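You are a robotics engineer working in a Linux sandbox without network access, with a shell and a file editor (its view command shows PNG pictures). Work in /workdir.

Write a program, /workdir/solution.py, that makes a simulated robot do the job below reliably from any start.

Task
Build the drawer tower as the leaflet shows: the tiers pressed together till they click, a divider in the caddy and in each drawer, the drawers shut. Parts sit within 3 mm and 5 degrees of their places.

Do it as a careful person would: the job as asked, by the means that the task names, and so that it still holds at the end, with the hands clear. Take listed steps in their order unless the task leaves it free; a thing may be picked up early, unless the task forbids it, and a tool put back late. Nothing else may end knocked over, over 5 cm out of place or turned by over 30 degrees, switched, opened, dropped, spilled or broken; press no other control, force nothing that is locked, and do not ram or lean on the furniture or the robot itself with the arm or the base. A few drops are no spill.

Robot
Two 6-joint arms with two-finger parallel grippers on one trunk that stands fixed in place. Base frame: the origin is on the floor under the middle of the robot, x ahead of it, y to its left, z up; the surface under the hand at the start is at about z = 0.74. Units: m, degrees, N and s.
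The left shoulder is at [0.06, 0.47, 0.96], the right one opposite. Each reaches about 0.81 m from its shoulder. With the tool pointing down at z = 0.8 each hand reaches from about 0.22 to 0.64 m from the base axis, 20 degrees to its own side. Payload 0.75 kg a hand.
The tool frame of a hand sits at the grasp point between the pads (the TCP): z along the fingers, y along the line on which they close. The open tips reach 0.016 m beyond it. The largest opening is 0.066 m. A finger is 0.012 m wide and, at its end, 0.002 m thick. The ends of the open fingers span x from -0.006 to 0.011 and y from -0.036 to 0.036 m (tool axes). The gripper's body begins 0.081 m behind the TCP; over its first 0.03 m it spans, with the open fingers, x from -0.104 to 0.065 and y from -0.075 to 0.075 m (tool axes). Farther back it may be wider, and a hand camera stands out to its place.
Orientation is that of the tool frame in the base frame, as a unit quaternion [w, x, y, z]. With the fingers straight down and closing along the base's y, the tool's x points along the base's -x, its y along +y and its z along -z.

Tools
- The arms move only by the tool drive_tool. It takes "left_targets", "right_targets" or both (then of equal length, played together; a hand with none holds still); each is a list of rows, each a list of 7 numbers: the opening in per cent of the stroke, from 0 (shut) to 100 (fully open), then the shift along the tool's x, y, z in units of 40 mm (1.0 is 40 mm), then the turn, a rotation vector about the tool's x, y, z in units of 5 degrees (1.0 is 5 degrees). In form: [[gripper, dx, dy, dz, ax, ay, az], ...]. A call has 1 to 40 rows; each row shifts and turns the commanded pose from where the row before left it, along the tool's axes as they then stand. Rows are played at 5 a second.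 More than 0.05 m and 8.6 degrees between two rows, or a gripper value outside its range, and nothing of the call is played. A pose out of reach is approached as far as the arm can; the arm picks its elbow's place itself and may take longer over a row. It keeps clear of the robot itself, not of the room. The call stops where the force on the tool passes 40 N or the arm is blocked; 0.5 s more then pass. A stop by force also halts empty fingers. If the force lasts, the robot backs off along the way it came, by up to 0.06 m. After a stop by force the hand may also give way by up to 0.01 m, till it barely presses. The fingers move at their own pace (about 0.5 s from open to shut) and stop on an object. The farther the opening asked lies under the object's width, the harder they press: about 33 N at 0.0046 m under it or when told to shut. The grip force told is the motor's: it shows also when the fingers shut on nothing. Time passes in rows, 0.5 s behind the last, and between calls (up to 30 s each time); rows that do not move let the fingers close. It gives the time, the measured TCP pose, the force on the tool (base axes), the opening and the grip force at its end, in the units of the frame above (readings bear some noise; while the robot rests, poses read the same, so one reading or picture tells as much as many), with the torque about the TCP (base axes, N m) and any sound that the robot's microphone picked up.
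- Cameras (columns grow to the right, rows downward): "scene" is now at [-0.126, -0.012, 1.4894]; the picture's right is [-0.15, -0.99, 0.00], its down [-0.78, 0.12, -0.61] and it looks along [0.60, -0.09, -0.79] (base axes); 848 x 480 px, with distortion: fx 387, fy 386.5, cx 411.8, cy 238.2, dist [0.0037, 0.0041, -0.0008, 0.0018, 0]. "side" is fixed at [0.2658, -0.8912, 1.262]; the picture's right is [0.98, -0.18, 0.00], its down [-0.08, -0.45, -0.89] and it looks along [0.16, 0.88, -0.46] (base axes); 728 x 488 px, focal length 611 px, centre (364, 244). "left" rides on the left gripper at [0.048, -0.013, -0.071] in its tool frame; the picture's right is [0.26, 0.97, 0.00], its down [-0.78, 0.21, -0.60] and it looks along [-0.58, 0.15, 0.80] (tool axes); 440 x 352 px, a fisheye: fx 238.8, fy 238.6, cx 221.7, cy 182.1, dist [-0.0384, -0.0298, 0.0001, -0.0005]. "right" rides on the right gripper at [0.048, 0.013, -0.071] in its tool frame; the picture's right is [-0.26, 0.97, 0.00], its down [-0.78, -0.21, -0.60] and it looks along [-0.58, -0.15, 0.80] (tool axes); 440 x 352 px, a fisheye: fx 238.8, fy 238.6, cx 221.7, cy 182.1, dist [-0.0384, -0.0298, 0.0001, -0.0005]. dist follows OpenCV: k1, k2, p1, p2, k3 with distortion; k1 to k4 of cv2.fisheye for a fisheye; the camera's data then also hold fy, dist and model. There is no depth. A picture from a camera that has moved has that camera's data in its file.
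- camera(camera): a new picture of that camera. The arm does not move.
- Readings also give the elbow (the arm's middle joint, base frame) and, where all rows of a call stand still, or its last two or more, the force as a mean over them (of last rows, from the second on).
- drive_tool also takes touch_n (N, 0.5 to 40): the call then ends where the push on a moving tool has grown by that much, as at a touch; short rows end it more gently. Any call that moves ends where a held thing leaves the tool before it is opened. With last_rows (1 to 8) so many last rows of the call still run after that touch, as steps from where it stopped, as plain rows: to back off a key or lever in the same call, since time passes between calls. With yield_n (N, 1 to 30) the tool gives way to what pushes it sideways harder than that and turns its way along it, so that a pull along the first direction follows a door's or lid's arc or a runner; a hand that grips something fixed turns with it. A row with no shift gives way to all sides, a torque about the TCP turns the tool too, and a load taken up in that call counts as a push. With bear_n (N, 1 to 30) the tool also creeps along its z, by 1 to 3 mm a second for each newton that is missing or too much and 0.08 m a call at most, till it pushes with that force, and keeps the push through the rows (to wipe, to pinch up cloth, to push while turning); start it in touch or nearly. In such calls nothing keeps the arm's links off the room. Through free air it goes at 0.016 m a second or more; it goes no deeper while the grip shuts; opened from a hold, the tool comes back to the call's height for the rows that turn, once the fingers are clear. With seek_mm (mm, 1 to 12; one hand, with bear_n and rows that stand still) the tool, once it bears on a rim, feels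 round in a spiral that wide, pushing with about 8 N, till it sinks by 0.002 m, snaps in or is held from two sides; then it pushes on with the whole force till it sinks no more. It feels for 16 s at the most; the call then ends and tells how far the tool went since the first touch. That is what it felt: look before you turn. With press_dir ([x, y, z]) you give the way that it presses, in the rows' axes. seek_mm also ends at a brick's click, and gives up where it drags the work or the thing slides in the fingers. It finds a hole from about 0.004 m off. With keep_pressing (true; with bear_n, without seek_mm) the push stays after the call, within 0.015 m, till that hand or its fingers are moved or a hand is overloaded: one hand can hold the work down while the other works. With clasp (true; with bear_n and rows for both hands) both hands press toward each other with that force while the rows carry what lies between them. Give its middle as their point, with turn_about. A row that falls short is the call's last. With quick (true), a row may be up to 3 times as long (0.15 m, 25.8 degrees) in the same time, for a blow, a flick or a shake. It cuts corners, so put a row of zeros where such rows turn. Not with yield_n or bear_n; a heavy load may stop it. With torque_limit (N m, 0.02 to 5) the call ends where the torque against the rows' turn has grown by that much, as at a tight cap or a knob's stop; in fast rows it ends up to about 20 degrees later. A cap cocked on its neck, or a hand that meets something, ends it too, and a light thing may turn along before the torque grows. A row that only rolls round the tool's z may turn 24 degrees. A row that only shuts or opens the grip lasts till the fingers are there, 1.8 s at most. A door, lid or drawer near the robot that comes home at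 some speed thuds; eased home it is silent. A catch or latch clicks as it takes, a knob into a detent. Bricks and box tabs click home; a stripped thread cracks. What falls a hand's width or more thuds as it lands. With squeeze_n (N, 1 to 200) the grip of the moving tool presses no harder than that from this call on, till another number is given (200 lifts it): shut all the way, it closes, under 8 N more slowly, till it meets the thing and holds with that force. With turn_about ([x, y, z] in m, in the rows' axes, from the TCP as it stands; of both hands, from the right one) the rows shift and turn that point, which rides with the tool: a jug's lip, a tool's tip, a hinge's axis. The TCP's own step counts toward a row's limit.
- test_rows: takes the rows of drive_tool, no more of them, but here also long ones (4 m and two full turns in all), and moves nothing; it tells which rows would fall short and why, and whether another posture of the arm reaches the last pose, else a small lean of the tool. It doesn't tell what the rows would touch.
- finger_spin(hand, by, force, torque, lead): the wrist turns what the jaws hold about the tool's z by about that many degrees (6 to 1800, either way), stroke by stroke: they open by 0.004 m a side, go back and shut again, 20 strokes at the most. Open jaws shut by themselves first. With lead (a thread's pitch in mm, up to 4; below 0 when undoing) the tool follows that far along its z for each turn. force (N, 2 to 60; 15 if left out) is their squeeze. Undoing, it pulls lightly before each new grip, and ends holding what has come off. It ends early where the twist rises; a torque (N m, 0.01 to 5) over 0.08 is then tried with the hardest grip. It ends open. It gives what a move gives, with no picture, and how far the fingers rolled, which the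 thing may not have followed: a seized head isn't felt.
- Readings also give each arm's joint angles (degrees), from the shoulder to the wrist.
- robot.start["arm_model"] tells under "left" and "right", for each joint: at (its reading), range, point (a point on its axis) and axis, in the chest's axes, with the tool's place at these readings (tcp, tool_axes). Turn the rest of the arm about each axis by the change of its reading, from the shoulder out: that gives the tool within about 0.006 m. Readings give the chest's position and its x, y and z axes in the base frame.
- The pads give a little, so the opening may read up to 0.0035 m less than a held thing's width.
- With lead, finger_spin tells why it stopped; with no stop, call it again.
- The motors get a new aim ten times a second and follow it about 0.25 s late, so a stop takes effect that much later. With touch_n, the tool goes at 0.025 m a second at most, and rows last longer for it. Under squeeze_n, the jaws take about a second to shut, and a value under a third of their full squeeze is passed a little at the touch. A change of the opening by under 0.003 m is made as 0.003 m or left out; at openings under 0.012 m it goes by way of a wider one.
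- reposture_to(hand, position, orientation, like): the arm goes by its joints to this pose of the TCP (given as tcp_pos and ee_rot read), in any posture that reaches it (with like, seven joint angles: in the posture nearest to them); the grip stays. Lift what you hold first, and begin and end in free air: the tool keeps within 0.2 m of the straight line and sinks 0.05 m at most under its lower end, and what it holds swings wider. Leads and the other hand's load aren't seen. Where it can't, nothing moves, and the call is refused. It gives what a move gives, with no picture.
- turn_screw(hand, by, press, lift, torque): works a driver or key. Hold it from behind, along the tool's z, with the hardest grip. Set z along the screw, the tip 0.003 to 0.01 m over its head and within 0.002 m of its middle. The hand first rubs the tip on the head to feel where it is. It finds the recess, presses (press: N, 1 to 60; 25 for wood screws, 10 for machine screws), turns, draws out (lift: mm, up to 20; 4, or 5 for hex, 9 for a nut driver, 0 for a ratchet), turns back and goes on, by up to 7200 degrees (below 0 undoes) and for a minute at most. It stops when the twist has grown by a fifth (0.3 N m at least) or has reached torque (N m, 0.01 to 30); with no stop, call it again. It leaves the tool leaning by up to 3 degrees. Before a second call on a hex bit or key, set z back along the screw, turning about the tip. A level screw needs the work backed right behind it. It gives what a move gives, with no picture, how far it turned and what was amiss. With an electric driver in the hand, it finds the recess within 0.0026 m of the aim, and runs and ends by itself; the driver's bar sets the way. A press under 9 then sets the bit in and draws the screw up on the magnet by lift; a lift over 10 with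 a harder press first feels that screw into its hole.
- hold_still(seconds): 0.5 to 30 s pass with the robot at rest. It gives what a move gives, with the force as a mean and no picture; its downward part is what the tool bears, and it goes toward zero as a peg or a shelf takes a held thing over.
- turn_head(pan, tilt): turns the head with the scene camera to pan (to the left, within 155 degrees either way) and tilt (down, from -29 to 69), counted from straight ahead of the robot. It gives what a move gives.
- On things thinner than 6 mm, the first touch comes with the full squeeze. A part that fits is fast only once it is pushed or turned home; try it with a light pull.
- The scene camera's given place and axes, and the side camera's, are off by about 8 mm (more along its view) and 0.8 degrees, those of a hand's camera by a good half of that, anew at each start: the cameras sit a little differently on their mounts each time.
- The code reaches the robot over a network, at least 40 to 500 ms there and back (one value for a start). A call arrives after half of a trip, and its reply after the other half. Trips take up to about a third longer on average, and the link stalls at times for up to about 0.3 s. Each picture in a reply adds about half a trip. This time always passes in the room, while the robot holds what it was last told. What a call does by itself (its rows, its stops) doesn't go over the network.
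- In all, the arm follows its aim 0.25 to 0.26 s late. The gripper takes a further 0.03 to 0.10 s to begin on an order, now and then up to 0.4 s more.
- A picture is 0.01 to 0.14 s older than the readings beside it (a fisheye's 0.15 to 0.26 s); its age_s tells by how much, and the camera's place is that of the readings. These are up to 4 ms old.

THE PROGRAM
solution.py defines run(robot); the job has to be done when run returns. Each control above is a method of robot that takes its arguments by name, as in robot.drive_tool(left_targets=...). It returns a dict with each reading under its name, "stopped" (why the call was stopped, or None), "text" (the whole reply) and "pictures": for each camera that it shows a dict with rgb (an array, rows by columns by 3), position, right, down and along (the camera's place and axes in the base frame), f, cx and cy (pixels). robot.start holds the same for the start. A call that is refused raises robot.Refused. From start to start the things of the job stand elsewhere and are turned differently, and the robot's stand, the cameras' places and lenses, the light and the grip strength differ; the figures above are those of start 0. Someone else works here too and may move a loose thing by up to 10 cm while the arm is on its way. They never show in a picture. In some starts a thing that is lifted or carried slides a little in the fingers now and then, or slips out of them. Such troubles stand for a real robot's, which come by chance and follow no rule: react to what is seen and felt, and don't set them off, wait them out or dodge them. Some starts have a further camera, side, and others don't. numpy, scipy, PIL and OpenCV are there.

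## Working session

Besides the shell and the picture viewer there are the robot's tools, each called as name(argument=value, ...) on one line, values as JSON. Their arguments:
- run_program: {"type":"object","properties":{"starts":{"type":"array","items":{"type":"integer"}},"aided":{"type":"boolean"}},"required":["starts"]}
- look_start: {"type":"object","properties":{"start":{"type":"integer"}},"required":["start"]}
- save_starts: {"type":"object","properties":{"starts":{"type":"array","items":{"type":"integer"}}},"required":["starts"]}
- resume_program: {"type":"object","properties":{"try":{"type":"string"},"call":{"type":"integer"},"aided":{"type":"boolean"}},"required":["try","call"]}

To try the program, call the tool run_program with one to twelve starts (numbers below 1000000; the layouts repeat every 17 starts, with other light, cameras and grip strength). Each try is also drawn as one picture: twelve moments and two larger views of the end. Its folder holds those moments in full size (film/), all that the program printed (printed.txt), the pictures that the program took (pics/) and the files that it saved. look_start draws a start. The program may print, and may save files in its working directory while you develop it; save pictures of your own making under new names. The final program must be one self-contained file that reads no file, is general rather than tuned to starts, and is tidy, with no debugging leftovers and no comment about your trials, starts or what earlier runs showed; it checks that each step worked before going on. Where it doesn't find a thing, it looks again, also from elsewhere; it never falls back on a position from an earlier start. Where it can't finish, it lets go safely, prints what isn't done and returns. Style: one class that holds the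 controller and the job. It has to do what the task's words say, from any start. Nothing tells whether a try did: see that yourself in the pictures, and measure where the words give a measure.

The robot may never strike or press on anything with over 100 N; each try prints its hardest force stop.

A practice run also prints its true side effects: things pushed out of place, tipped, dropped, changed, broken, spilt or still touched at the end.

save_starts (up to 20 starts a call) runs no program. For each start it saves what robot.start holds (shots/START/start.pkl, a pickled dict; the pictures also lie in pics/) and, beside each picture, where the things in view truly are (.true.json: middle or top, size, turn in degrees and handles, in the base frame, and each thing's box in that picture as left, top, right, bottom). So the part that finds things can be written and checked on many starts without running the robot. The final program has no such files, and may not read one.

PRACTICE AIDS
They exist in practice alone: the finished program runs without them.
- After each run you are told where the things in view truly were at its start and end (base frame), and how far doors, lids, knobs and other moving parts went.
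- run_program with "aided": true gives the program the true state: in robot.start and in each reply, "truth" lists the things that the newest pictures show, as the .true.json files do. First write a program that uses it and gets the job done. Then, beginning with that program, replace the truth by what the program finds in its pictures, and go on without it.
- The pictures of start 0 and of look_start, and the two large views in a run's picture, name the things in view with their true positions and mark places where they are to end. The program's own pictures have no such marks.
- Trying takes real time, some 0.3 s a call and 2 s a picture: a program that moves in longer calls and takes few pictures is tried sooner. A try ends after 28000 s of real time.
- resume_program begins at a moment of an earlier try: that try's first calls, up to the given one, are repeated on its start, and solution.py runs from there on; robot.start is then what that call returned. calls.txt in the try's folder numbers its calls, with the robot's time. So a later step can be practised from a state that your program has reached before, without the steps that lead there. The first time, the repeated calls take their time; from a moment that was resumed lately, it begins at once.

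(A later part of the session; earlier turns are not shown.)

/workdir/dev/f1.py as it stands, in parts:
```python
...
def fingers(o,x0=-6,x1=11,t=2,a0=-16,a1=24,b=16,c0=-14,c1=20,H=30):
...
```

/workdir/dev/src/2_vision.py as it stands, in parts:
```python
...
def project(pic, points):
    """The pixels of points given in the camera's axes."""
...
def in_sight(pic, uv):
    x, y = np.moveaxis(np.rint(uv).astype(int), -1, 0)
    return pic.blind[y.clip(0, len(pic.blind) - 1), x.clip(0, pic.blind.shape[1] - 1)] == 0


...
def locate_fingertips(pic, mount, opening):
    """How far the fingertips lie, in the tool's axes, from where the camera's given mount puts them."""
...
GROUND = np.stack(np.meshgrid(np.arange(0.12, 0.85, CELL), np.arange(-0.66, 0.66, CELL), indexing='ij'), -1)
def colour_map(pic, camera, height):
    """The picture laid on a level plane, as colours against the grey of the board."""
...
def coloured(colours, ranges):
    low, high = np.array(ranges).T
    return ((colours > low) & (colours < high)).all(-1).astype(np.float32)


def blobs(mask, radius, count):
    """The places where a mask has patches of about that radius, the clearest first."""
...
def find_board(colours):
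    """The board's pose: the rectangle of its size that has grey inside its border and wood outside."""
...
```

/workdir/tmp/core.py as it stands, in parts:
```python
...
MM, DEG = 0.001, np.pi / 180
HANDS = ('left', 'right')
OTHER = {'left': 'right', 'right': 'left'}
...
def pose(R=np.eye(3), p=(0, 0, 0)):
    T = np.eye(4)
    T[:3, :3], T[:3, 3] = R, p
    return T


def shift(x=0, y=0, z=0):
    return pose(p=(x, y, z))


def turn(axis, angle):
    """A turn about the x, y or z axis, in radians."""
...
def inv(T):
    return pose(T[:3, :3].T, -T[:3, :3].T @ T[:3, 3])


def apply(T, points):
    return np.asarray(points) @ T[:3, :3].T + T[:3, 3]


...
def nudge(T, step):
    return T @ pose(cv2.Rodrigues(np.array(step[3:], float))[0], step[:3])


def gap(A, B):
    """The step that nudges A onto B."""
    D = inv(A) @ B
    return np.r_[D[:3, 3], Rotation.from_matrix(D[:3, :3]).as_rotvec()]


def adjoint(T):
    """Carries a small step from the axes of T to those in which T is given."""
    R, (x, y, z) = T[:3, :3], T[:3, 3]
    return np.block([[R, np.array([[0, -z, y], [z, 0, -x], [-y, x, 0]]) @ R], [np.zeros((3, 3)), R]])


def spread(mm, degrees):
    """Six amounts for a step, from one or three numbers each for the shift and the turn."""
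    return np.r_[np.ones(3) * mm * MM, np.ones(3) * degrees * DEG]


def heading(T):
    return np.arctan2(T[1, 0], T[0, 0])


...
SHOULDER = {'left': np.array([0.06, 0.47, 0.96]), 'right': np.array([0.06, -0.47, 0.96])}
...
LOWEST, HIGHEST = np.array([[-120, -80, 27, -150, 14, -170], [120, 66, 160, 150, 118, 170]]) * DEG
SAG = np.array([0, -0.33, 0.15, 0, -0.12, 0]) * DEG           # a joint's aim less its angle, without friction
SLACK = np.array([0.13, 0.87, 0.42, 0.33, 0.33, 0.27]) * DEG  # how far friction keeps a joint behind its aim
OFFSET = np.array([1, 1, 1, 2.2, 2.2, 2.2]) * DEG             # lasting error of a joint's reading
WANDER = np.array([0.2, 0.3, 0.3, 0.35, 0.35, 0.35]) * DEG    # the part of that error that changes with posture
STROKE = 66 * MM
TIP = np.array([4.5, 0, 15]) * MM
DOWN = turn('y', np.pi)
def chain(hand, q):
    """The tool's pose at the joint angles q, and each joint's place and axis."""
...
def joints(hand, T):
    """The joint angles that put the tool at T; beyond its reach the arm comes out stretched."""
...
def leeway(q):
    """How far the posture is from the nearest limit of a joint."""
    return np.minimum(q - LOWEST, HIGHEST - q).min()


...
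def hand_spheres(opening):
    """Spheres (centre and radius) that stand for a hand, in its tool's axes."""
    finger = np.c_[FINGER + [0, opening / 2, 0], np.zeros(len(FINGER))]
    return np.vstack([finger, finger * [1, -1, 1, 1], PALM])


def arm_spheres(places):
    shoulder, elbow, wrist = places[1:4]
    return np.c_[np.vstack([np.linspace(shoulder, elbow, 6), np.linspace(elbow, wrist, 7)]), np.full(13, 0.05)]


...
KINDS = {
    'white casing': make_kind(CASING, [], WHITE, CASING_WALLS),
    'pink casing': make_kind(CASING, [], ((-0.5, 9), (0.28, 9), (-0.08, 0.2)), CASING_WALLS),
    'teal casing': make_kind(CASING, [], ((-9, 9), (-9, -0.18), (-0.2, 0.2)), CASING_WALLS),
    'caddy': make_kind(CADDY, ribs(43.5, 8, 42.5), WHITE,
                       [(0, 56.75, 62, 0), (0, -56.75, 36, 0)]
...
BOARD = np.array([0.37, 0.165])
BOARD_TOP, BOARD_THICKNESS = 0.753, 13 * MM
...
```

```bash
cd /workdir/dev/src; cat > 3_belief.py <<'EOF'


# ---------------------------------------------------------------- the controller and the job

PARTS = {'white casing': 1, 'caddy': 1, 'pink casing': 1, 'teal casing': 1, 'drawer': 3,
         'purple divider': 3, 'yellow divider': 1}
GOOD_FIT = 0.55


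class TowerBuilder:
    """Keeps a belief about the arms, cameras and parts, moves the arms by it, and does the leaflet's steps."""

    def __init__(self, robot):
        self.robot = robot
        self.covariance = np.zeros((0, 0))
        self.nodes = {}
        self.arms = {}
        self.head = pose()
        for hand in HANDS:
            q = self.read_joints(robot.start, hand)
            self.arms[hand] = Record(q=q, aim=q, way=np.zeros(6), grip=STROKE, opening=robot.start[f'{hand}_opening'],
                                     bias=np.zeros(12), slots=self.extend(np.r_[OFFSET, WANDER]))
            mount = inv(chain(hand, q)[0]) @ prepare(robot.start['pictures'][hand]).read
            self.add(f'{hand} camera', hand, mount, spread(4, 0.5))
        self.add('scene camera', 'head', pose(), spread(9, 0.8))

    # ------------------------------------------------------------ belief: a tree of poses with one covariance

    def extend(self, deviations):
        n = len(self.covariance)
        self.covariance = np.pad(self.covariance, (0, len(deviations)))
        self.covariance[n:, n:] = np.diag(deviations**2)
        return slice(n, n + len(deviations))

    def add(self, name, parent, T, deviations, kind=None):
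        """Enters a thing at the pose T in its parent's axes, forgetting all that was known of it."""
        slots = self.nodes[name].slots if name in self.nodes else self.extend(deviations)
        self.covariance[slots] = self.covariance[:, slots] = 0
        self.covariance[slots, slots] = np.diag(deviations**2)
        self.nodes[name] = Record(parent=parent, T=T, slots=slots, kind=KINDS.get(kind), sort=kind, sure=False)

    def linearised(self, name):
        """A thing's pose in the base frame, and how it moves with the errors of the belief."""
        if name in self.nodes:
            node = self.nodes[name]
            T, J = self.linearised(node.parent)
            T = T @ node.T
            J[:, node.slots] += adjoint(T)
            return T, J
        J = np.zeros((6, len(self.covariance)))
        if name not in HANDS:
            return (self.head if name == 'head' else pose()), J
        arm = self.arms[name]
        T, places, axes = chain(name, arm.q + self.offsets(name))
        J[:, arm.slots] = np.tile(np.c_[np.cross(places, axes), axes].T, 2)
        return T, J

    def offsets(self, hand):
        return self.arms[hand].bias.reshape(2, 6).sum(0)

    def place(self, name, frame=None):
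        return inv(self.linearised(frame)[0]) @ self.linearised(name)[0]

    def sensitivity(self, name, frame):
        T, J = self.linearised(name)
        return adjoint(inv(T)) @ (J - self.linearised(frame)[1])

    def doubt(self, name, frame):
        H = self.sensitivity(name, frame)
        return H @ self.covariance @ H.T

    def fuse(self, name, frame, T, information, evidence=0):
        """Takes in a measurement that a thing lies at T in the axes of another."""
        H = self.sensitivity(name, frame)
        gain = self.covariance @ H.T @ np.linalg.inv(information @ self.doubt(name, frame) + np.eye(6))
        change = gain @ (information @ gap(self.place(name, frame), T) + evidence)
        self.covariance -= gain @ information @ H @ self.covariance
        self.covariance = (self.covariance + self.covariance.T) / 2
        for node in self.nodes.values():
            node.T = nudge(node.T, change[node.slots])
        for arm in self.arms.values():
            arm.bias = arm.bias + change[arm.slots]

    def assume(self, name, frame, T, deviations):
        self.fuse(name, frame, T, np.diag(deviations**-2))

    def loosen(self, name, deviations):
        """Allows for a thing having shifted by about that much."""
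        slots = self.nodes[name].slots
        self.covariance[slots, slots] += np.diag(deviations**2)

    def attach(self, name, parent):
        """From now on the thing moves with this parent."""
        node, change = self.nodes[name], np.eye(len(self.covariance))
        change[node.slots] = self.sensitivity(name, parent)
        self.covariance = change @ self.covariance @ change.T
        node.T, node.parent = self.place(name, parent), parent

    def lay_flat(self, name, parent, height):
        """The thing stands level in its parent's axes, with its origin at that height."""
        self.attach(name, parent)
        self.loosen(name, spread([1, 1, 3], [3, 3, 1]))
        T = self.nodes[name].T
        self.assume(name, parent, shift(*T[:2, 3], height) @ turn('z', heading(T)),
                    spread([1e3, 1e3, 0.2], [0.15, 0.15, 1e3]))

    def parts(self, sort=None):
        return [name for name, node in self.nodes.items() if node.kind and sort in (None, node.sort)]

    def family(self, name):
        """A thing and all that rides on it."""
        return [name] + [part for child in self.parts() if self.nodes[child].parent == name for part in self.family(child)]

    def root(self, name):
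        parent = self.nodes[name].parent
        return self.root(parent) if parent in self.parts() else name

    def held(self, hand):
        return next((name for name in self.parts() if self.nodes[name].parent == hand), None)

    # ------------------------------------------------------------ looking

    def snap(self, camera):
        pic = prepare(self.robot.camera(camera=camera)['pictures'][camera])
        pic.camera = f'{camera} camera'
        if camera == 'scene':
            self.head = pic.read
        return pic

    def calibrate(self, hand, pic):
        """Learns where a hand's camera sits from the fingertips in its picture."""
        camera = f'{hand} camera'
        mount = self.place(camera, hand)
        error, contrast = locate_fingertips(pic, mount, self.arms[hand].opening)
        if contrast > 0.22:
            tip = pose(p=TIP)
            carry = adjoint(inv(tip))
            self.fuse(hand, camera, inv(mount) @ pose(p=error), carry.T @ np.diag(spread(0.8, 1e3)**-2) @ carry)
        return contrast > 0.22

    def fit(self, pic, group, guesses, covariance):
        """Fits a rigid group of things to a picture; the guesses are steps from the first one's believed pose."""
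        seen = {name: self.place(name, pic.camera) for name in self.parts()}
        T = seen[group[0]]
        others = [(self.nodes[name].kind, place) for name, place in seen.items()
                  if name not in group and np.linalg.norm(place[:3, 3] - T[:3, 3]) < 0.2]
        return locate(pic, [(self.nodes[name].kind, inv(T) @ seen[name]) for name in group], others,
                      [T @ guess for guess in guesses], covariance)

    def measure(self, pic, name, group=None, stray=None):
        """Fits a thing to a picture and takes the result in. Gives whether it was seen.

        With stray, it is also sought that much farther from where it is believed to be.
        """
        group, node = group or self.family(name), self.nodes[name]
        covariance = self.doubt(name, pic.camera) + np.diag(spread(1.2, 0.8)**2)
        guesses = [pose()]
        if not node.sure and node.sort != 'holder':
            middle = (node.kind.low + node.kind.high) / 2
            guesses.append(shift(0, middle[1]) @ turn('z', np.pi) @ shift(0, -middle[1]))
        fit = self.fit(pic, group, guesses, covariance)
        if stray is not None and (fit is None or fit.score < GOOD_FIT + 0.1):
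            wider = self.fit(pic, group, guesses, covariance + np.diag(stray**2))
            if wider and (fit is None or wider.score > fit.score + 0.06):
                fit = wider
        if fit is None or fit.score < GOOD_FIT:
            return False
        step = gap(self.place(name, pic.camera), fit.T)
        if np.linalg.norm(step[3:]) > np.pi / 2:
            node.T = node.T @ guesses[1]
            carry = np.eye(len(self.covariance))
            carry[node.slots, node.slots] = adjoint(guesses[1])
            self.covariance = carry @ self.covariance @ carry.T
            step = gap(self.place(name, pic.camera), fit.T)
        surprise = step @ np.linalg.solve(fit.information @ self.doubt(name, pic.camera) + np.eye(6),
                                          fit.information @ step)
        if surprise > 30 and stray is not None:
            self.loosen(name, stray)
        self.fuse(name, pic.camera, fit.T, fit.information, fit.evidence)
        return True

    def lying(self, kind, xy):
        """The likely height of a loose part at that place, and how unsure its height and tilt are."""
        inside = (BOARD - abs(apply(inv(self.place('board')), [*xy, BOARD_TOP])[:2])).min()
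        if inside > 25 * MM:
            return -kind.low[2], 0.3, 0.2
        return -kind.low[2] - BOARD_THICKNESS * np.clip(0.3 - inside / 0.1, 0, 1), 5, 4

    def detect(self, pic, sort, count):
        """The likeliest places of loose parts of one sort in a picture, as fits in the camera's axes."""
        kind, camera = KINDS[sort], self.place(pic.camera)
        mask = coloured(colour_map(pic, camera, BOARD_TOP + 0.02), kind.colour)
        fits = []
        for xy in blobs(mask, 0.05, count + 4):
            height, _, tilt = self.lying(kind, xy)
            guesses = [inv(camera) @ shift(*xy, BOARD_TOP + height) @ turn('z', a) for a in np.arange(0, 360, 20) * DEG]
            fits.append(locate(pic, [(kind, pose())], [], guesses, np.diag(spread([12, 12, 3], [2 + tilt / 2] * 2 + [8])**2)))
        return sorted((fit for fit in fits if fit and fit.size > 20), key=lambda fit: -fit.score)

    def enter(self, name, sort, pic, fit):
        """Enters a loose part where a fit shows it."""
        T = self.place(pic.camera, 'board') @ fit.T
        height, rise, tilt = self.lying(KINDS[sort], (self.place(pic.camera) @ fit.T)[:2, 3])
        self.add(name, 'board', shift(*T[:2, 3], height) @ turn('z', heading(T)),
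                 spread([30, 30, rise], [tilt, tilt, 10]), sort)
        self.fuse(name, pic.camera, fit.T, fit.information / 4)

    def survey(self):
        """Finds the board, the boxes and the dividers in their holders with the head camera."""
        pic = self.snap('scene')
        camera = self.place(pic.camera)
        self.add('board', None, find_board(colour_map(pic, camera, BOARD_TOP)), spread([30, 30, 1.5], [0.1, 0.1, 3]))
        self.assume('board', pic.camera, self.place('board', pic.camera), spread([5, 5, 1e3], [1e3, 1e3, 1]))
        boxes = [(fit, sort) for sort, count in PARTS.items() if 'divider' not in sort
                 for fit in self.detect(pic, sort, count)]
        for fit, sort in sorted(boxes, key=lambda box: -box[0].score):
            taken = any(np.linalg.norm(gap(self.place(name, pic.camera), fit.T)[:2]) < 0.075 for name in self.parts())
            if fit.score > 0.45 and not taken and len(self.parts(sort)) < PARTS[sort]:
                self.enter(self.new_name(sort), sort, pic, fit)
        for sort in ('purple divider', 'yellow divider'):
            colours = colour_map(pic, self.place(pic.camera), BOARD_TOP + 0.6 * KINDS[sort].high[2])
            board = inv(self.place('board'))
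            on_board = (abs(GROUND @ board[:2, :2].T + board[:2, 3]) < BOARD).all(-1)
            for xy, angle in strips(coloured(colours, KINDS[sort].colour) * on_board)[:PARTS[sort]]:
                name = self.new_name(sort)
                T = board @ shift(*xy, BOARD_TOP) @ turn('z', angle)
                holder = f'holder of {name}'
                self.add(holder, 'board', T, spread([30, 30, 0.2], [0.2, 0.2, 5]), 'holder')
                self.assume(holder, pic.camera, self.place(holder, pic.camera), spread([4, 4, 1e3], 1e3))
                self.add(name, holder, pose(), spread([0.5, 0.3, 0.2], [1, 0.2, 0.3]), sort)
        return all(len(self.parts(sort)) == count for sort, count in PARTS.items())

    def new_name(self, sort):
        return sort if PARTS[sort] == 1 else f'{sort} {len(self.parts(sort)) + 1}'

    def centre(self, name):
        kind = self.nodes[name].kind
        return apply(self.place(name), (kind.low + kind.high) / 2)

    def inspect(self, name):
        """Looks closely at a loose thing with a hand's camera, and at its neighbours in the same picture."""
        target = self.centre(name)
        nearer = min(HANDS, key=lambda hand: np.linalg.norm(target - SHOULDER[hand]))
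        for hand, swing, elevation in ((nearer, 0, 55), (nearer, 40, 65), (nearer, -40, 50)):
            x, y, _ = target - SHOULDER[hand]
            self.watch(hand, target, np.arctan2(y, x) + swing * DEG, elevation * DEG, 0.22)
            pic = self.snap(hand)
            seen = {part: apply(inv(self.place(pic.camera)), self.centre(part)) for part in self.parts()
                    if self.nodes[part].parent == 'board'}
            for part in sorted(seen, key=lambda part: np.linalg.norm(seen[part]) + (self.nodes[part].sort == 'holder')):
                distance = np.linalg.norm(seen[part])
                if distance < 0.33 and seen[part][2] > 0.7 * distance and self.in_view(pic, part) > 0.6:
                    if self.measure(pic, part) and distance < 0.29:
                        self.nodes[part].sure = True
            if self.nodes[name].sure:
                return True
        return False

    def in_view(self, pic, name):
        """The share of a thing that is neither outside the picture nor behind the robot's fingers."""
        points = apply(self.place(name, pic.camera), self.nodes[name].kind.coarse.points)
        return (in_sight(pic, project(pic, points)) & (points[:, 2] > 0.01)).mean()
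EOF
cat > 4_motion.py <<'EOF'

    # ------------------------------------------------------------ moving

    @staticmethod
    def read_joints(reply, hand):
        w, x, y, z = reply[f'{hand}_ee_rot']
        return joints(hand, pose(Rotation.from_quat([x, y, z, w]).as_matrix(), reply[f'{hand}_tcp_pos']))

    def take(self, reply):
        """Takes in a reply's readings. The farther an arm has moved, the less is known of its wandering errors."""
        for hand, arm in self.arms.items():
            q = self.read_joints(reply, hand)
            arm.opening = reply[f'{hand}_opening']
            if np.linalg.norm(gap(chain(hand, q)[0], chain(hand, arm.q)[0]) / spread(0.3, 0.1)) > 1:
                kept = np.exp(-np.linalg.norm(q - arm.q) / 0.7 - 0.015)
                slots = slice(arm.slots.start + 6, arm.slots.stop)
                self.covariance[slots] *= kept
                self.covariance[:, slots] *= kept
                self.covariance[slots, slots] += np.diag((1 - kept**2) * WANDER**2)
                arm.bias[6:] *= kept
                arm.q = q
        return reply

    def drive(self, hand, path, **options):
        """Leads a hand through joint readings, aiming ahead of each joint by its friction. Gives the last reply."""
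        arm = self.arms[hand]
        aims, last = [arm.aim], arm.q
        for q in path:
            step = np.where(((q - last) * arm.way > 0) | (abs(q - last) > 0.06 * DEG), q - last, 0)
            way = np.where(step != 0, np.sign(step), arm.way)
            aim = aims[-1] + step + (way - arm.way) * SLACK
            size = gap(chain(hand, aims[-1])[0], chain(hand, aim)[0]).reshape(2, 3)
            rows = int((np.linalg.norm(size, axis=1) / [0.04, 7 * DEG]).max()) + 1
            aims += list(np.linspace(aims[-1], aim, rows + 1)[1:])
            last, arm.way = last + step, way
        poses = [chain(hand, aim)[0] for aim in aims]
        rows = [[100 * arm.grip / STROKE, *(gap(A, B) / spread(40, 5)).tolist()] for A, B in zip(poses, poses[1:])]
        arm.aim = aims[-1]
        for i in range(0, len(rows), 40):
            reply = self.take(self.robot.drive_tool(**{f'{hand}_targets': rows[i:i + 40]}, **options))
            if reply['stopped'] or 'out of reach' in reply['text']:
                self.resync(hand)
                if reply['stopped']:
                    raise RuntimeError(f'the {hand} arm stopped: {reply["stopped"]}')
                break
        return reply

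    def resync(self, hand):
        """In free air the aim lies within friction of the readings."""
        arm = self.arms[hand]
        arm.aim = arm.q + SAG + arm.way * SLACK

    def set_grip(self, hand, opening, **options):
        self.arms[hand].grip = opening
        return self.drive(hand, [self.arms[hand].q], **options)

    def posture(self, hand, T):
        """The joint readings at which the tool truly stands at T."""
        return joints(hand, T) - self.offsets(hand)

    def glide(self, name, goal, stride=8 * MM, **options):
        """Moves a hand, or what it holds, straight to a pose."""
        hand = name if name in HANDS else self.nodes[name].parent
        start, grip = self.place(name), self.place(hand, name)
        step = gap(start, goal)
        count = int(max(np.linalg.norm(step[:3]) / stride, np.linalg.norm(step[3:]) / (3 * DEG))) + 1
        path = [self.posture(hand, nudge(start, step * k / count) @ grip) for k in range(1, count + 1)]
        return self.drive(hand, np.clip(path, LOWEST - 2 * DEG, HIGHEST + 2 * DEG), **options)

    def settle(self, name, goal, tolerance):
        """Brings a hand, or what it holds, within a tolerance of a pose by the readings.

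        Each try moves only the joints that are worth it, since one that has to turn back does so unevenly.
        """
        hand = name if name in HANDS else self.nodes[name].parent
        arm = self.arms[hand]
        for _ in range(6):
            error = gap(self.place(name), goal) / tolerance
            if abs(error).max() < 1:
                return True
            effect = self.sensitivity(name, None)[:, arm.slots][:, :6] / tolerance[:, None]
            tries = []
            for used in list(itertools.product((0, 1), repeat=6))[1:]:
                A = effect * used
                step = np.linalg.solve(A.T @ A + np.eye(6) / (3 * DEG)**2, A.T @ error)
                scatter = 0.04 * DEG + SLACK * np.where(step * arm.way < 0, 0.3, 0.08)
                tries.append((((error - A @ step)**2).sum() + ((A * scatter)**2).sum(), step))
            step = min(tries, key=lambda tried: tried[0])[1]
            self.drive(hand, [np.clip(arm.q + step, LOWEST - 2 * DEG, HIGHEST + 2 * DEG)])
        return False

    def obstacles(self, hand, skip=(), moved=None, other=True):
        """What a hand has to keep clear of: blocks of the parts that it doesn't hold, and the other arm."""
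        places = {name: self.place(name) for name in self.parts() if self.nodes[self.root(name)].parent != hand}
        places.update(moved or {})
        blocks = [(inv(T), low, high) for name, T in places.items() if name not in skip
                  for low, high in zip(self.nodes[name].kind.fine.low, self.nodes[name].kind.fine.high)]
        board = inv(self.place('board')) if 'board' in self.nodes else None
        blocks.append((pose(), [-1, -1, 0], [0.18, 1, 0.84]))
        if board is not None:
            blocks.append((board, [-0.4, BOARD[1] + 0.08, 0], [0.4, 1, 0.27]))
        frames, low, high = map(np.array, zip(*blocks))
        arm = self.arms[OTHER[hand]]
        return Record(frames=frames, middle=(low + high) / 2, half=(high - low) / 2, board=board,
                      spheres=self.spheres(OTHER[hand], arm.q, arm.grip) if other else np.zeros((0, 4)))

    def spheres(self, hand, q, opening):
        """Spheres in the base frame that stand for an arm and what it holds."""
        T, places, _ = chain(hand, q + self.offsets(hand))
        spheres, name = hand_spheres(opening), self.held(hand)
        if name:
            points = apply(self.nodes[name].T, self.nodes[name].kind.coarse.points[::3])
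            spheres = np.vstack([spheres, np.c_[points, np.zeros(len(points))]])
        return np.vstack([np.c_[apply(T, spheres[:, :3]), spheres[:, 3]], arm_spheres(places)])

    @staticmethod
    def clearance(spheres, world):
        """The least distance from the spheres to the obstacles."""
        points, radii = spheres[:, :3], spheres[:, 3]
        local = points @ world.frames[:, :3, :3].transpose(0, 2, 1) + (world.frames[:, :3, 3] - world.middle)[:, None]
        room = np.linalg.norm(np.maximum(abs(local) - world.half[:, None], 0), axis=2).min(0)
        floor = np.full(len(points), BOARD_TOP - BOARD_THICKNESS)
        if world.board is not None:
            u, v, _ = apply(world.board, points).T
            floor[(abs(u) < BOARD[0]) & (abs(v) < BOARD[1])] = BOARD_TOP
            floor[(radii > 0) & (v > 0) & ((abs(u) > BOARD[0]) | (v > BOARD[1]))] = BOARD_TOP + 0.06
        room = np.minimum(np.minimum(room, points[:, 2] - floor), 0.66 - abs(points[:, 1]))
        if len(world.spheres):
            room = np.minimum(room, (cdist(points, world.spheres[:, :3]) - world.spheres[:, 3]).min(1) - 10 * MM)
        return (room - radii).min()

    def route(self, hand, goal):
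        """A path to a posture that keeps clear of everything, as little lifted as will do; None if there is none."""
        arm, world = self.arms[hand], self.obstacles(hand)

        def room(q):
            return self.clearance(self.spheres(hand, q, max(arm.grip, arm.opening)), world)

        def lifted(q, degrees):
            return np.clip(q + np.array([0, -1, 0, 0, 1, 0]) * degrees * DEG, LOWEST - 2 * DEG, HIGHEST + 2 * DEG)

        ends = [(q, room(q) - 2 * MM) for q in (arm.q, goal)]
        lifts = sorted(itertools.product((0, 5, 10, 18, 28), repeat=2), key=sum)
        for detour, (a, b) in itertools.product(([], [self.parking(hand)]), lifts):
            corners = [arm.q, lifted(arm.q, a), *detour, lifted(goal, b), goal]
            path = [q for p, r in zip(corners, corners[1:]) if abs(r - p).max() > 0
                    for q in np.linspace(p, r, int(np.linalg.norm((r - p) / [3, 3, 4, 7, 6, 7]) / DEG) + 2)[1:]]
            if all(room(q) > min(0.03, *(least + 0.1 * abs(q - end).max() for end, least in ends), 1) - 4 * MM
                   and room(q) > min(0.012, *(least for _, least in ends)) for q in path):
                return path or [goal]
        return None

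    def travel(self, hand, goal):
        """Takes a hand through free air to a posture; the other arm makes way if it must."""
        for _ in range(3):
            path = self.route(hand, goal)
            if path is None and abs(self.arms[OTHER[hand]].q - self.parking(OTHER[hand])).max() > 5 * DEG:
                aside = self.route(OTHER[hand], self.parking(OTHER[hand]))
                if aside:
                    self.drive(OTHER[hand], aside)
                    path = self.route(hand, goal)
            if path is None:
                raise RuntimeError(f'the {hand} arm finds no free way')
            self.drive(hand, path)
            if len(path) > 3:
                self.resync(hand)
            if (abs(gap(chain(hand, self.arms[hand].q)[0], chain(hand, goal)[0])) < spread(10, 4)).all():
                return
        raise RuntimeError(f'the {hand} arm does not arrive')

    @staticmethod
    def parking(hand):
        return joints(hand, shift(0.33, 0.44 * np.sign(SHOULDER[hand][1]), 1.08) @ turn('y', -15 * DEG) @ DOWN)

    def park(self, *hands):
        for hand in hands or HANDS:
            if abs(self.arms[hand].q - self.parking(hand)).max() > 5 * DEG:
                self.travel(hand, self.parking(hand))

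    def watch(self, hand, target, azimuth, elevation, distance, coming=(), variant=0):
        """Puts a hand's camera where it sees a point from about that direction, clear of the spheres to come."""
        world = self.obstacles(hand, other=not len(coming))
        if len(coming):
            world.spheres = coming
        mount = self.place(f'{hand} camera', hand)
        thick = world.spheres[world.spheres[:, 3] > 0]
        choices = itertools.product(range(-90, 91, 15), (0, -10, 10, 20, 30), (0, 0.025, 0.05, 0.09), range(-90, 91, 18))
        for swing, tilt, back, roll in sorted(choices, key=lambda c: np.linalg.norm(np.divide(c, (25, 12, 0.03, 90)))):
            sight = pose(p=target) @ turn('z', azimuth + swing * DEG) @ turn('y', np.pi / 2 + elevation + tilt * DEG)
            camera = sight @ shift(z=-distance - back) @ turn('z', roll * DEG + np.pi / 2) @ turn('x', -20 * DEG)
            q = self.posture(hand, camera @ inv(mount))
            if leeway(q) < 3 * DEG or self.clearance(self.spheres(hand, q, STROKE), world) < 0.02:
                continue
            ray = np.linspace(camera[:3, 3], target, 12)
            if (cdist(ray, thick[:, :3]) > thick[:, 3] + 0.015).all():
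                self.arms[hand].grip = STROKE
                return self.travel(hand, q)
        raise RuntimeError(f'the {hand} camera finds no place to look from')
EOF
cat >> 2_vision.py <<'EOF'


def strips(mask):
    """The middles and headings of a mask's long patches, the largest first."""
    count, labels = cv2.connectedComponents(mask.astype(np.uint8))
    found = []
    for patch in sorted((GROUND[labels == k] for k in range(1, count)), key=len, reverse=True):
        if len(patch) > 25:
            along = np.linalg.eigh(np.cov(patch.T))[1][:, 1]
            found.append((patch.mean(0), np.arctan2(along[1], along[0])))
    return found
EOF
cat > 5_job.py <<'EOF'

    # ------------------------------------------------------------ the job

    def start(self):
        for hand in HANDS:
            self.calibrate(hand, prepare(self.robot.start['pictures'][hand]))
        self.park()
        self.robot.turn_head(pan=0, tilt=50)
        if not self.survey():
            raise RuntimeError('not all parts were found')
        for name in sorted(self.parts(), key=lambda name: -abs(self.centre(name)[1])):
            node = self.nodes[name]
            if node.parent == 'board' and not node.sure and not self.inspect(name):
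                raise RuntimeError(f'the {name} was not seen closely')

    def build(self):
        self.start()


def run(robot):
    TowerBuilder(robot).build()
EOF
cat > ../debug.py <<'EOF'


# ======== debugging layer (dev only)
import pickle, time, traceback, os
np.set_printoptions(precision=2, suppress=True, linewidth=200)
KNAME = {id(k): n for n, k in KINDS.items()}
LOG = Record(pics=[], fits=[], calls=0, tag='', truth=None, moves=[], t=0)
_locate, _prepare = locate, prepare
def show6(s): return np.round(s / spread(1, 1), 1)
def prepare(data):
    pic = _prepare(data); pic.index = len(LOG.pics); LOG.pics.append((dict(data), LOG.truth)); return pic
def locate(pic, group, others, guesses, covariance):
    t = time.process_time(); fit = _locate(pic, group, others, guesses, covariance)
    LOG.fits.append(dict(pic=pic.index, group=[(KNAME[id(k)], T) for k, T in group], others=[(KNAME[id(k)], T) for k, T in others],
                         guesses=guesses, cov=covariance, T=fit and fit.T, score=fit and fit.score, size=fit and fit.size, tag=LOG.tag, secs=time.process_time() - t))
    return fit
class Spy:
    def __init__(s, robot): s._r = robot; s.start = robot.start; s.Refused = robot.Refused; LOG.truth = robot.start.get('truth')
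    def __getattr__(s, name):
        def call(**k):
            r = getattr(s._r, name)(**k); LOG.calls += 1
            if name == 'camera': LOG.truth = r.get('truth')
            else:
                LOG.t = r.get('t'); LOG.moves.append((LOG.calls, name, k, {a: b for a, b in r.items() if a not in ('pictures', 'truth')}))
                odd = [l for l in r['text'].split('\n') if not l.startswith(('left_', 'right_', 't:', 'chest', 'head pan'))]
                if odd: print('   !!', LOG.calls, odd)
            return r
        return call
class Debug(TowerBuilder):
    def truth_error(s, name):
        node = s.nodes[name]; sort = node.sort
        if sort == 'holder': name = s.family(name)[-1]; node = s.nodes[name]; sort = node.sort
        if not LOG.truth or sort == 'holder': return ''
        things = LOG.truth['things'] if isinstance(LOG.truth, dict) else LOG.truth
        if isinstance(things, dict): things = [t for v in things.values() for t in (v['things'] if isinstance(v, dict) else v)]
        c = apply(s.place(name), {'drawer': [0, -.011, .02], 'caddy': [0, 0, .0285]}.get(sort, (node.kind.low + node.kind.high) / 2))
        near = [t for t in things if all(w in t['name'] for w in sort.split())]
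        if not near: return ''
        t = min(near, key=lambda t: np.linalg.norm(c - t['centre'])); m = 180 if 'divider' in sort else 360
        return f"TRUE err {np.round((c - t['centre']) * 1e3, 1)} yaw {(heading(s.place(name)) / DEG - t['yaw'] + m / 2) % m - m / 2:.1f} tilt {np.arccos(min(1, s.place(name)[2, 2])) / DEG:.1f}/{t['tilt']}"
    def measure(s, pic, name, *a, **k):
        LOG.tag = name; n = len(LOG.fits); before = s.place(name, pic.camera); sd = np.sqrt(np.diag(s.doubt(name, pic.camera)))
        ok = super().measure(pic, name, *a, **k)
        print(f"  c{LOG.calls} p{pic.index} f{n} {pic.camera[:5]} {name}: {'ok' if ok else 'NO'}", ' '.join(f"{f['score'] or 0:.2f}/{f['size'] or 0:.0f}" for f in LOG.fits[n:]),
              'step', show6(gap(before, s.place(name, pic.camera))), 'sd', show6(sd), s.truth_error(name))
        return ok
    def checkpoint(s, tag):
        print(f'== {tag}: call {LOG.calls} t {LOG.t}', {h: np.round(s.offsets(h) / DEG, 1).tolist() for h in HANDS})
        state = {k: v for k, v in s.__dict__.items() if k != 'robot'}
        pickle.dump(state, open(f'state_{LOG.calls}.pkl', 'wb'))
    def restore(s, path):
        s.__dict__.update(pickle.load(open(path, 'rb')))
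        for n in s.nodes.values(): n.kind = KINDS.get(n.sort)
def traced_method(name):
    def method(s, *a, **k):
        if name in STEPS: s.checkpoint(f'{name} {[x for x in a if isinstance(x, str)]}')
        else: print(f'- c{LOG.calls} {name}', [x for x in a if isinstance(x, str)])
        return getattr(TowerBuilder, name)(s, *a, **k)
    return method
STEPS = ('found_tower', 'fit_drawer', 'fit_divider', 'stack', 'shut', 'press', 'finish')
for _n in STEPS + ('inspect', 'pick', 'put', 'relocate', 'align', 'release', 'recover'):
    if hasattr(TowerBuilder, _n) and _n not in Debug.__dict__: setattr(Debug, _n, traced_method(_n))
def run(robot):
    b = Debug(Spy(robot)); t = time.process_time()
    try: experiment(b)
    except Exception: traceback.print_exc(file=__import__('sys').stdout)
    b.checkpoint('end'); print('cpu', time.process_time() - t, 'pics', len(LOG.pics))
    pickle.dump(LOG.__dict__, open('log.pkl', 'wb'))
def experiment(b): b.build()
EOF
cat > ../build.sh <<'EOF'
#!/bin/bash
# build.sh            -> clean solution ; build.sh dbg [experiment.py] -> with debug layer
cd /workdir; cat dev/src/*.py > tmp/core.py
if [ -z "$1" ]; then cp tmp/core.py solution.py; else cat tmp/core.py dev/debug.py $2 > solution.py; fi
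python -m py_compile solution.py && rm -rf __pycache__
EOF
chmod +x ../build.sh; cd /workdir
cat > dev/fake.py <<'EOF'
"""Kinematic fake robot: only the start's pictures; used to catch errors offline."""
import sys,pickle,os,numpy as np
sys.path.insert(0,'/workdir');os.chdir('/workdir/tmp')
import solution as S
class R:
    Refused=ValueError
    def __init__(s,i):
        s.start=pickle.load(open(f'/workdir/shots/{i}/start.pkl','rb'));s.r=dict(s.start);s.r['stopped']=None;s.r['text']=''
        s.T={h:S.chain(h,S.TowerBuilder.read_joints(s.start,h))[0] for h in S.HANDS};s.q={h:S.joints(h,s.T[h]) for h in S.HANDS}
    def drive_tool(s,**k):
        for h in S.HANDS:
            for row in k.get(h+'_targets',[]):
                d=np.array(row[1:])*S.spread(40,5);assert np.linalg.norm(d[:3])<.05 and np.linalg.norm(d[3:])<8.6*S.DEG and 0<=row[0]<=100,row
                s.T[h]=S.nudge(s.T[h],d);a=S.joints(h,s.T[h])-S.SAG;s.q[h]=np.clip(s.q[h],a-S.SLACK,a+S.SLACK);s.r[h+'_opening']=row[0]/100*.066
            T=S.chain(h,s.q[h])[0];q=S.Rotation.from_matrix(T[:3,:3]).as_quat();s.r[h+'_tcp_pos']=T[:3,3];s.r[h+'_ee_rot']=q[[3,0,1,2]]
        return dict(s.r)
    def camera(s,camera):return s.start
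    def turn_head(s,**k):return dict(s.r)
    def hold_still(s,**k):return dict(s.r)
if __name__=='__main__':S.run(R(sys.argv[1]))
EOF
dev/build.sh dbg; python dev/fake.py 0 2>&1 | tail -20
```

```text
  c6 p5 f24 right caddy: NO 0.25/137 step [0. 0. 0. 0. 0. 0.] sd [20.  19.  12.7  2.7  2.9  3. ] 
   !! 7 ['']
  c8 p6 f25 right caddy: NO 0.21/113 step [0. 0. 0. 0. 0. 0.] sd [21.  20.  11.4  2.6  3.   3. ] 
   !! 9 ['']
  c10 p7 f26 right caddy: NO 0.32/116 step [0. 0. 0. 0. 0. 0.] sd [18.  21.4 12.   3.   2.5  3.1] 
Traceback (most recent call last):
  File "/workdir/solution.py", line 1062, in run
    try: experiment(b)
         ~~~~~~~~~~^^^
  File "/workdir/solution.py", line 1066, in experiment
    def experiment(b): b.build()
                       ~~~~~~~^^
  File "/workdir/solution.py", line 993, in build
    self.start()
    ~~~~~~~~~~^^
  File "/workdir/solution.py", line 990, in start
    raise RuntimeError(f'the {name} was not seen closely')
RuntimeError: the caddy was not seen closely
== end: call 10 t 0.0 {'left': [0.0, 0.0, 0.0, 0.0, 0.0, 0.0], 'right': [0.0, 0.0, 0.0, 0.0, 0.0, 0.0]}
cpu 15.403854316000002 pics 8
```

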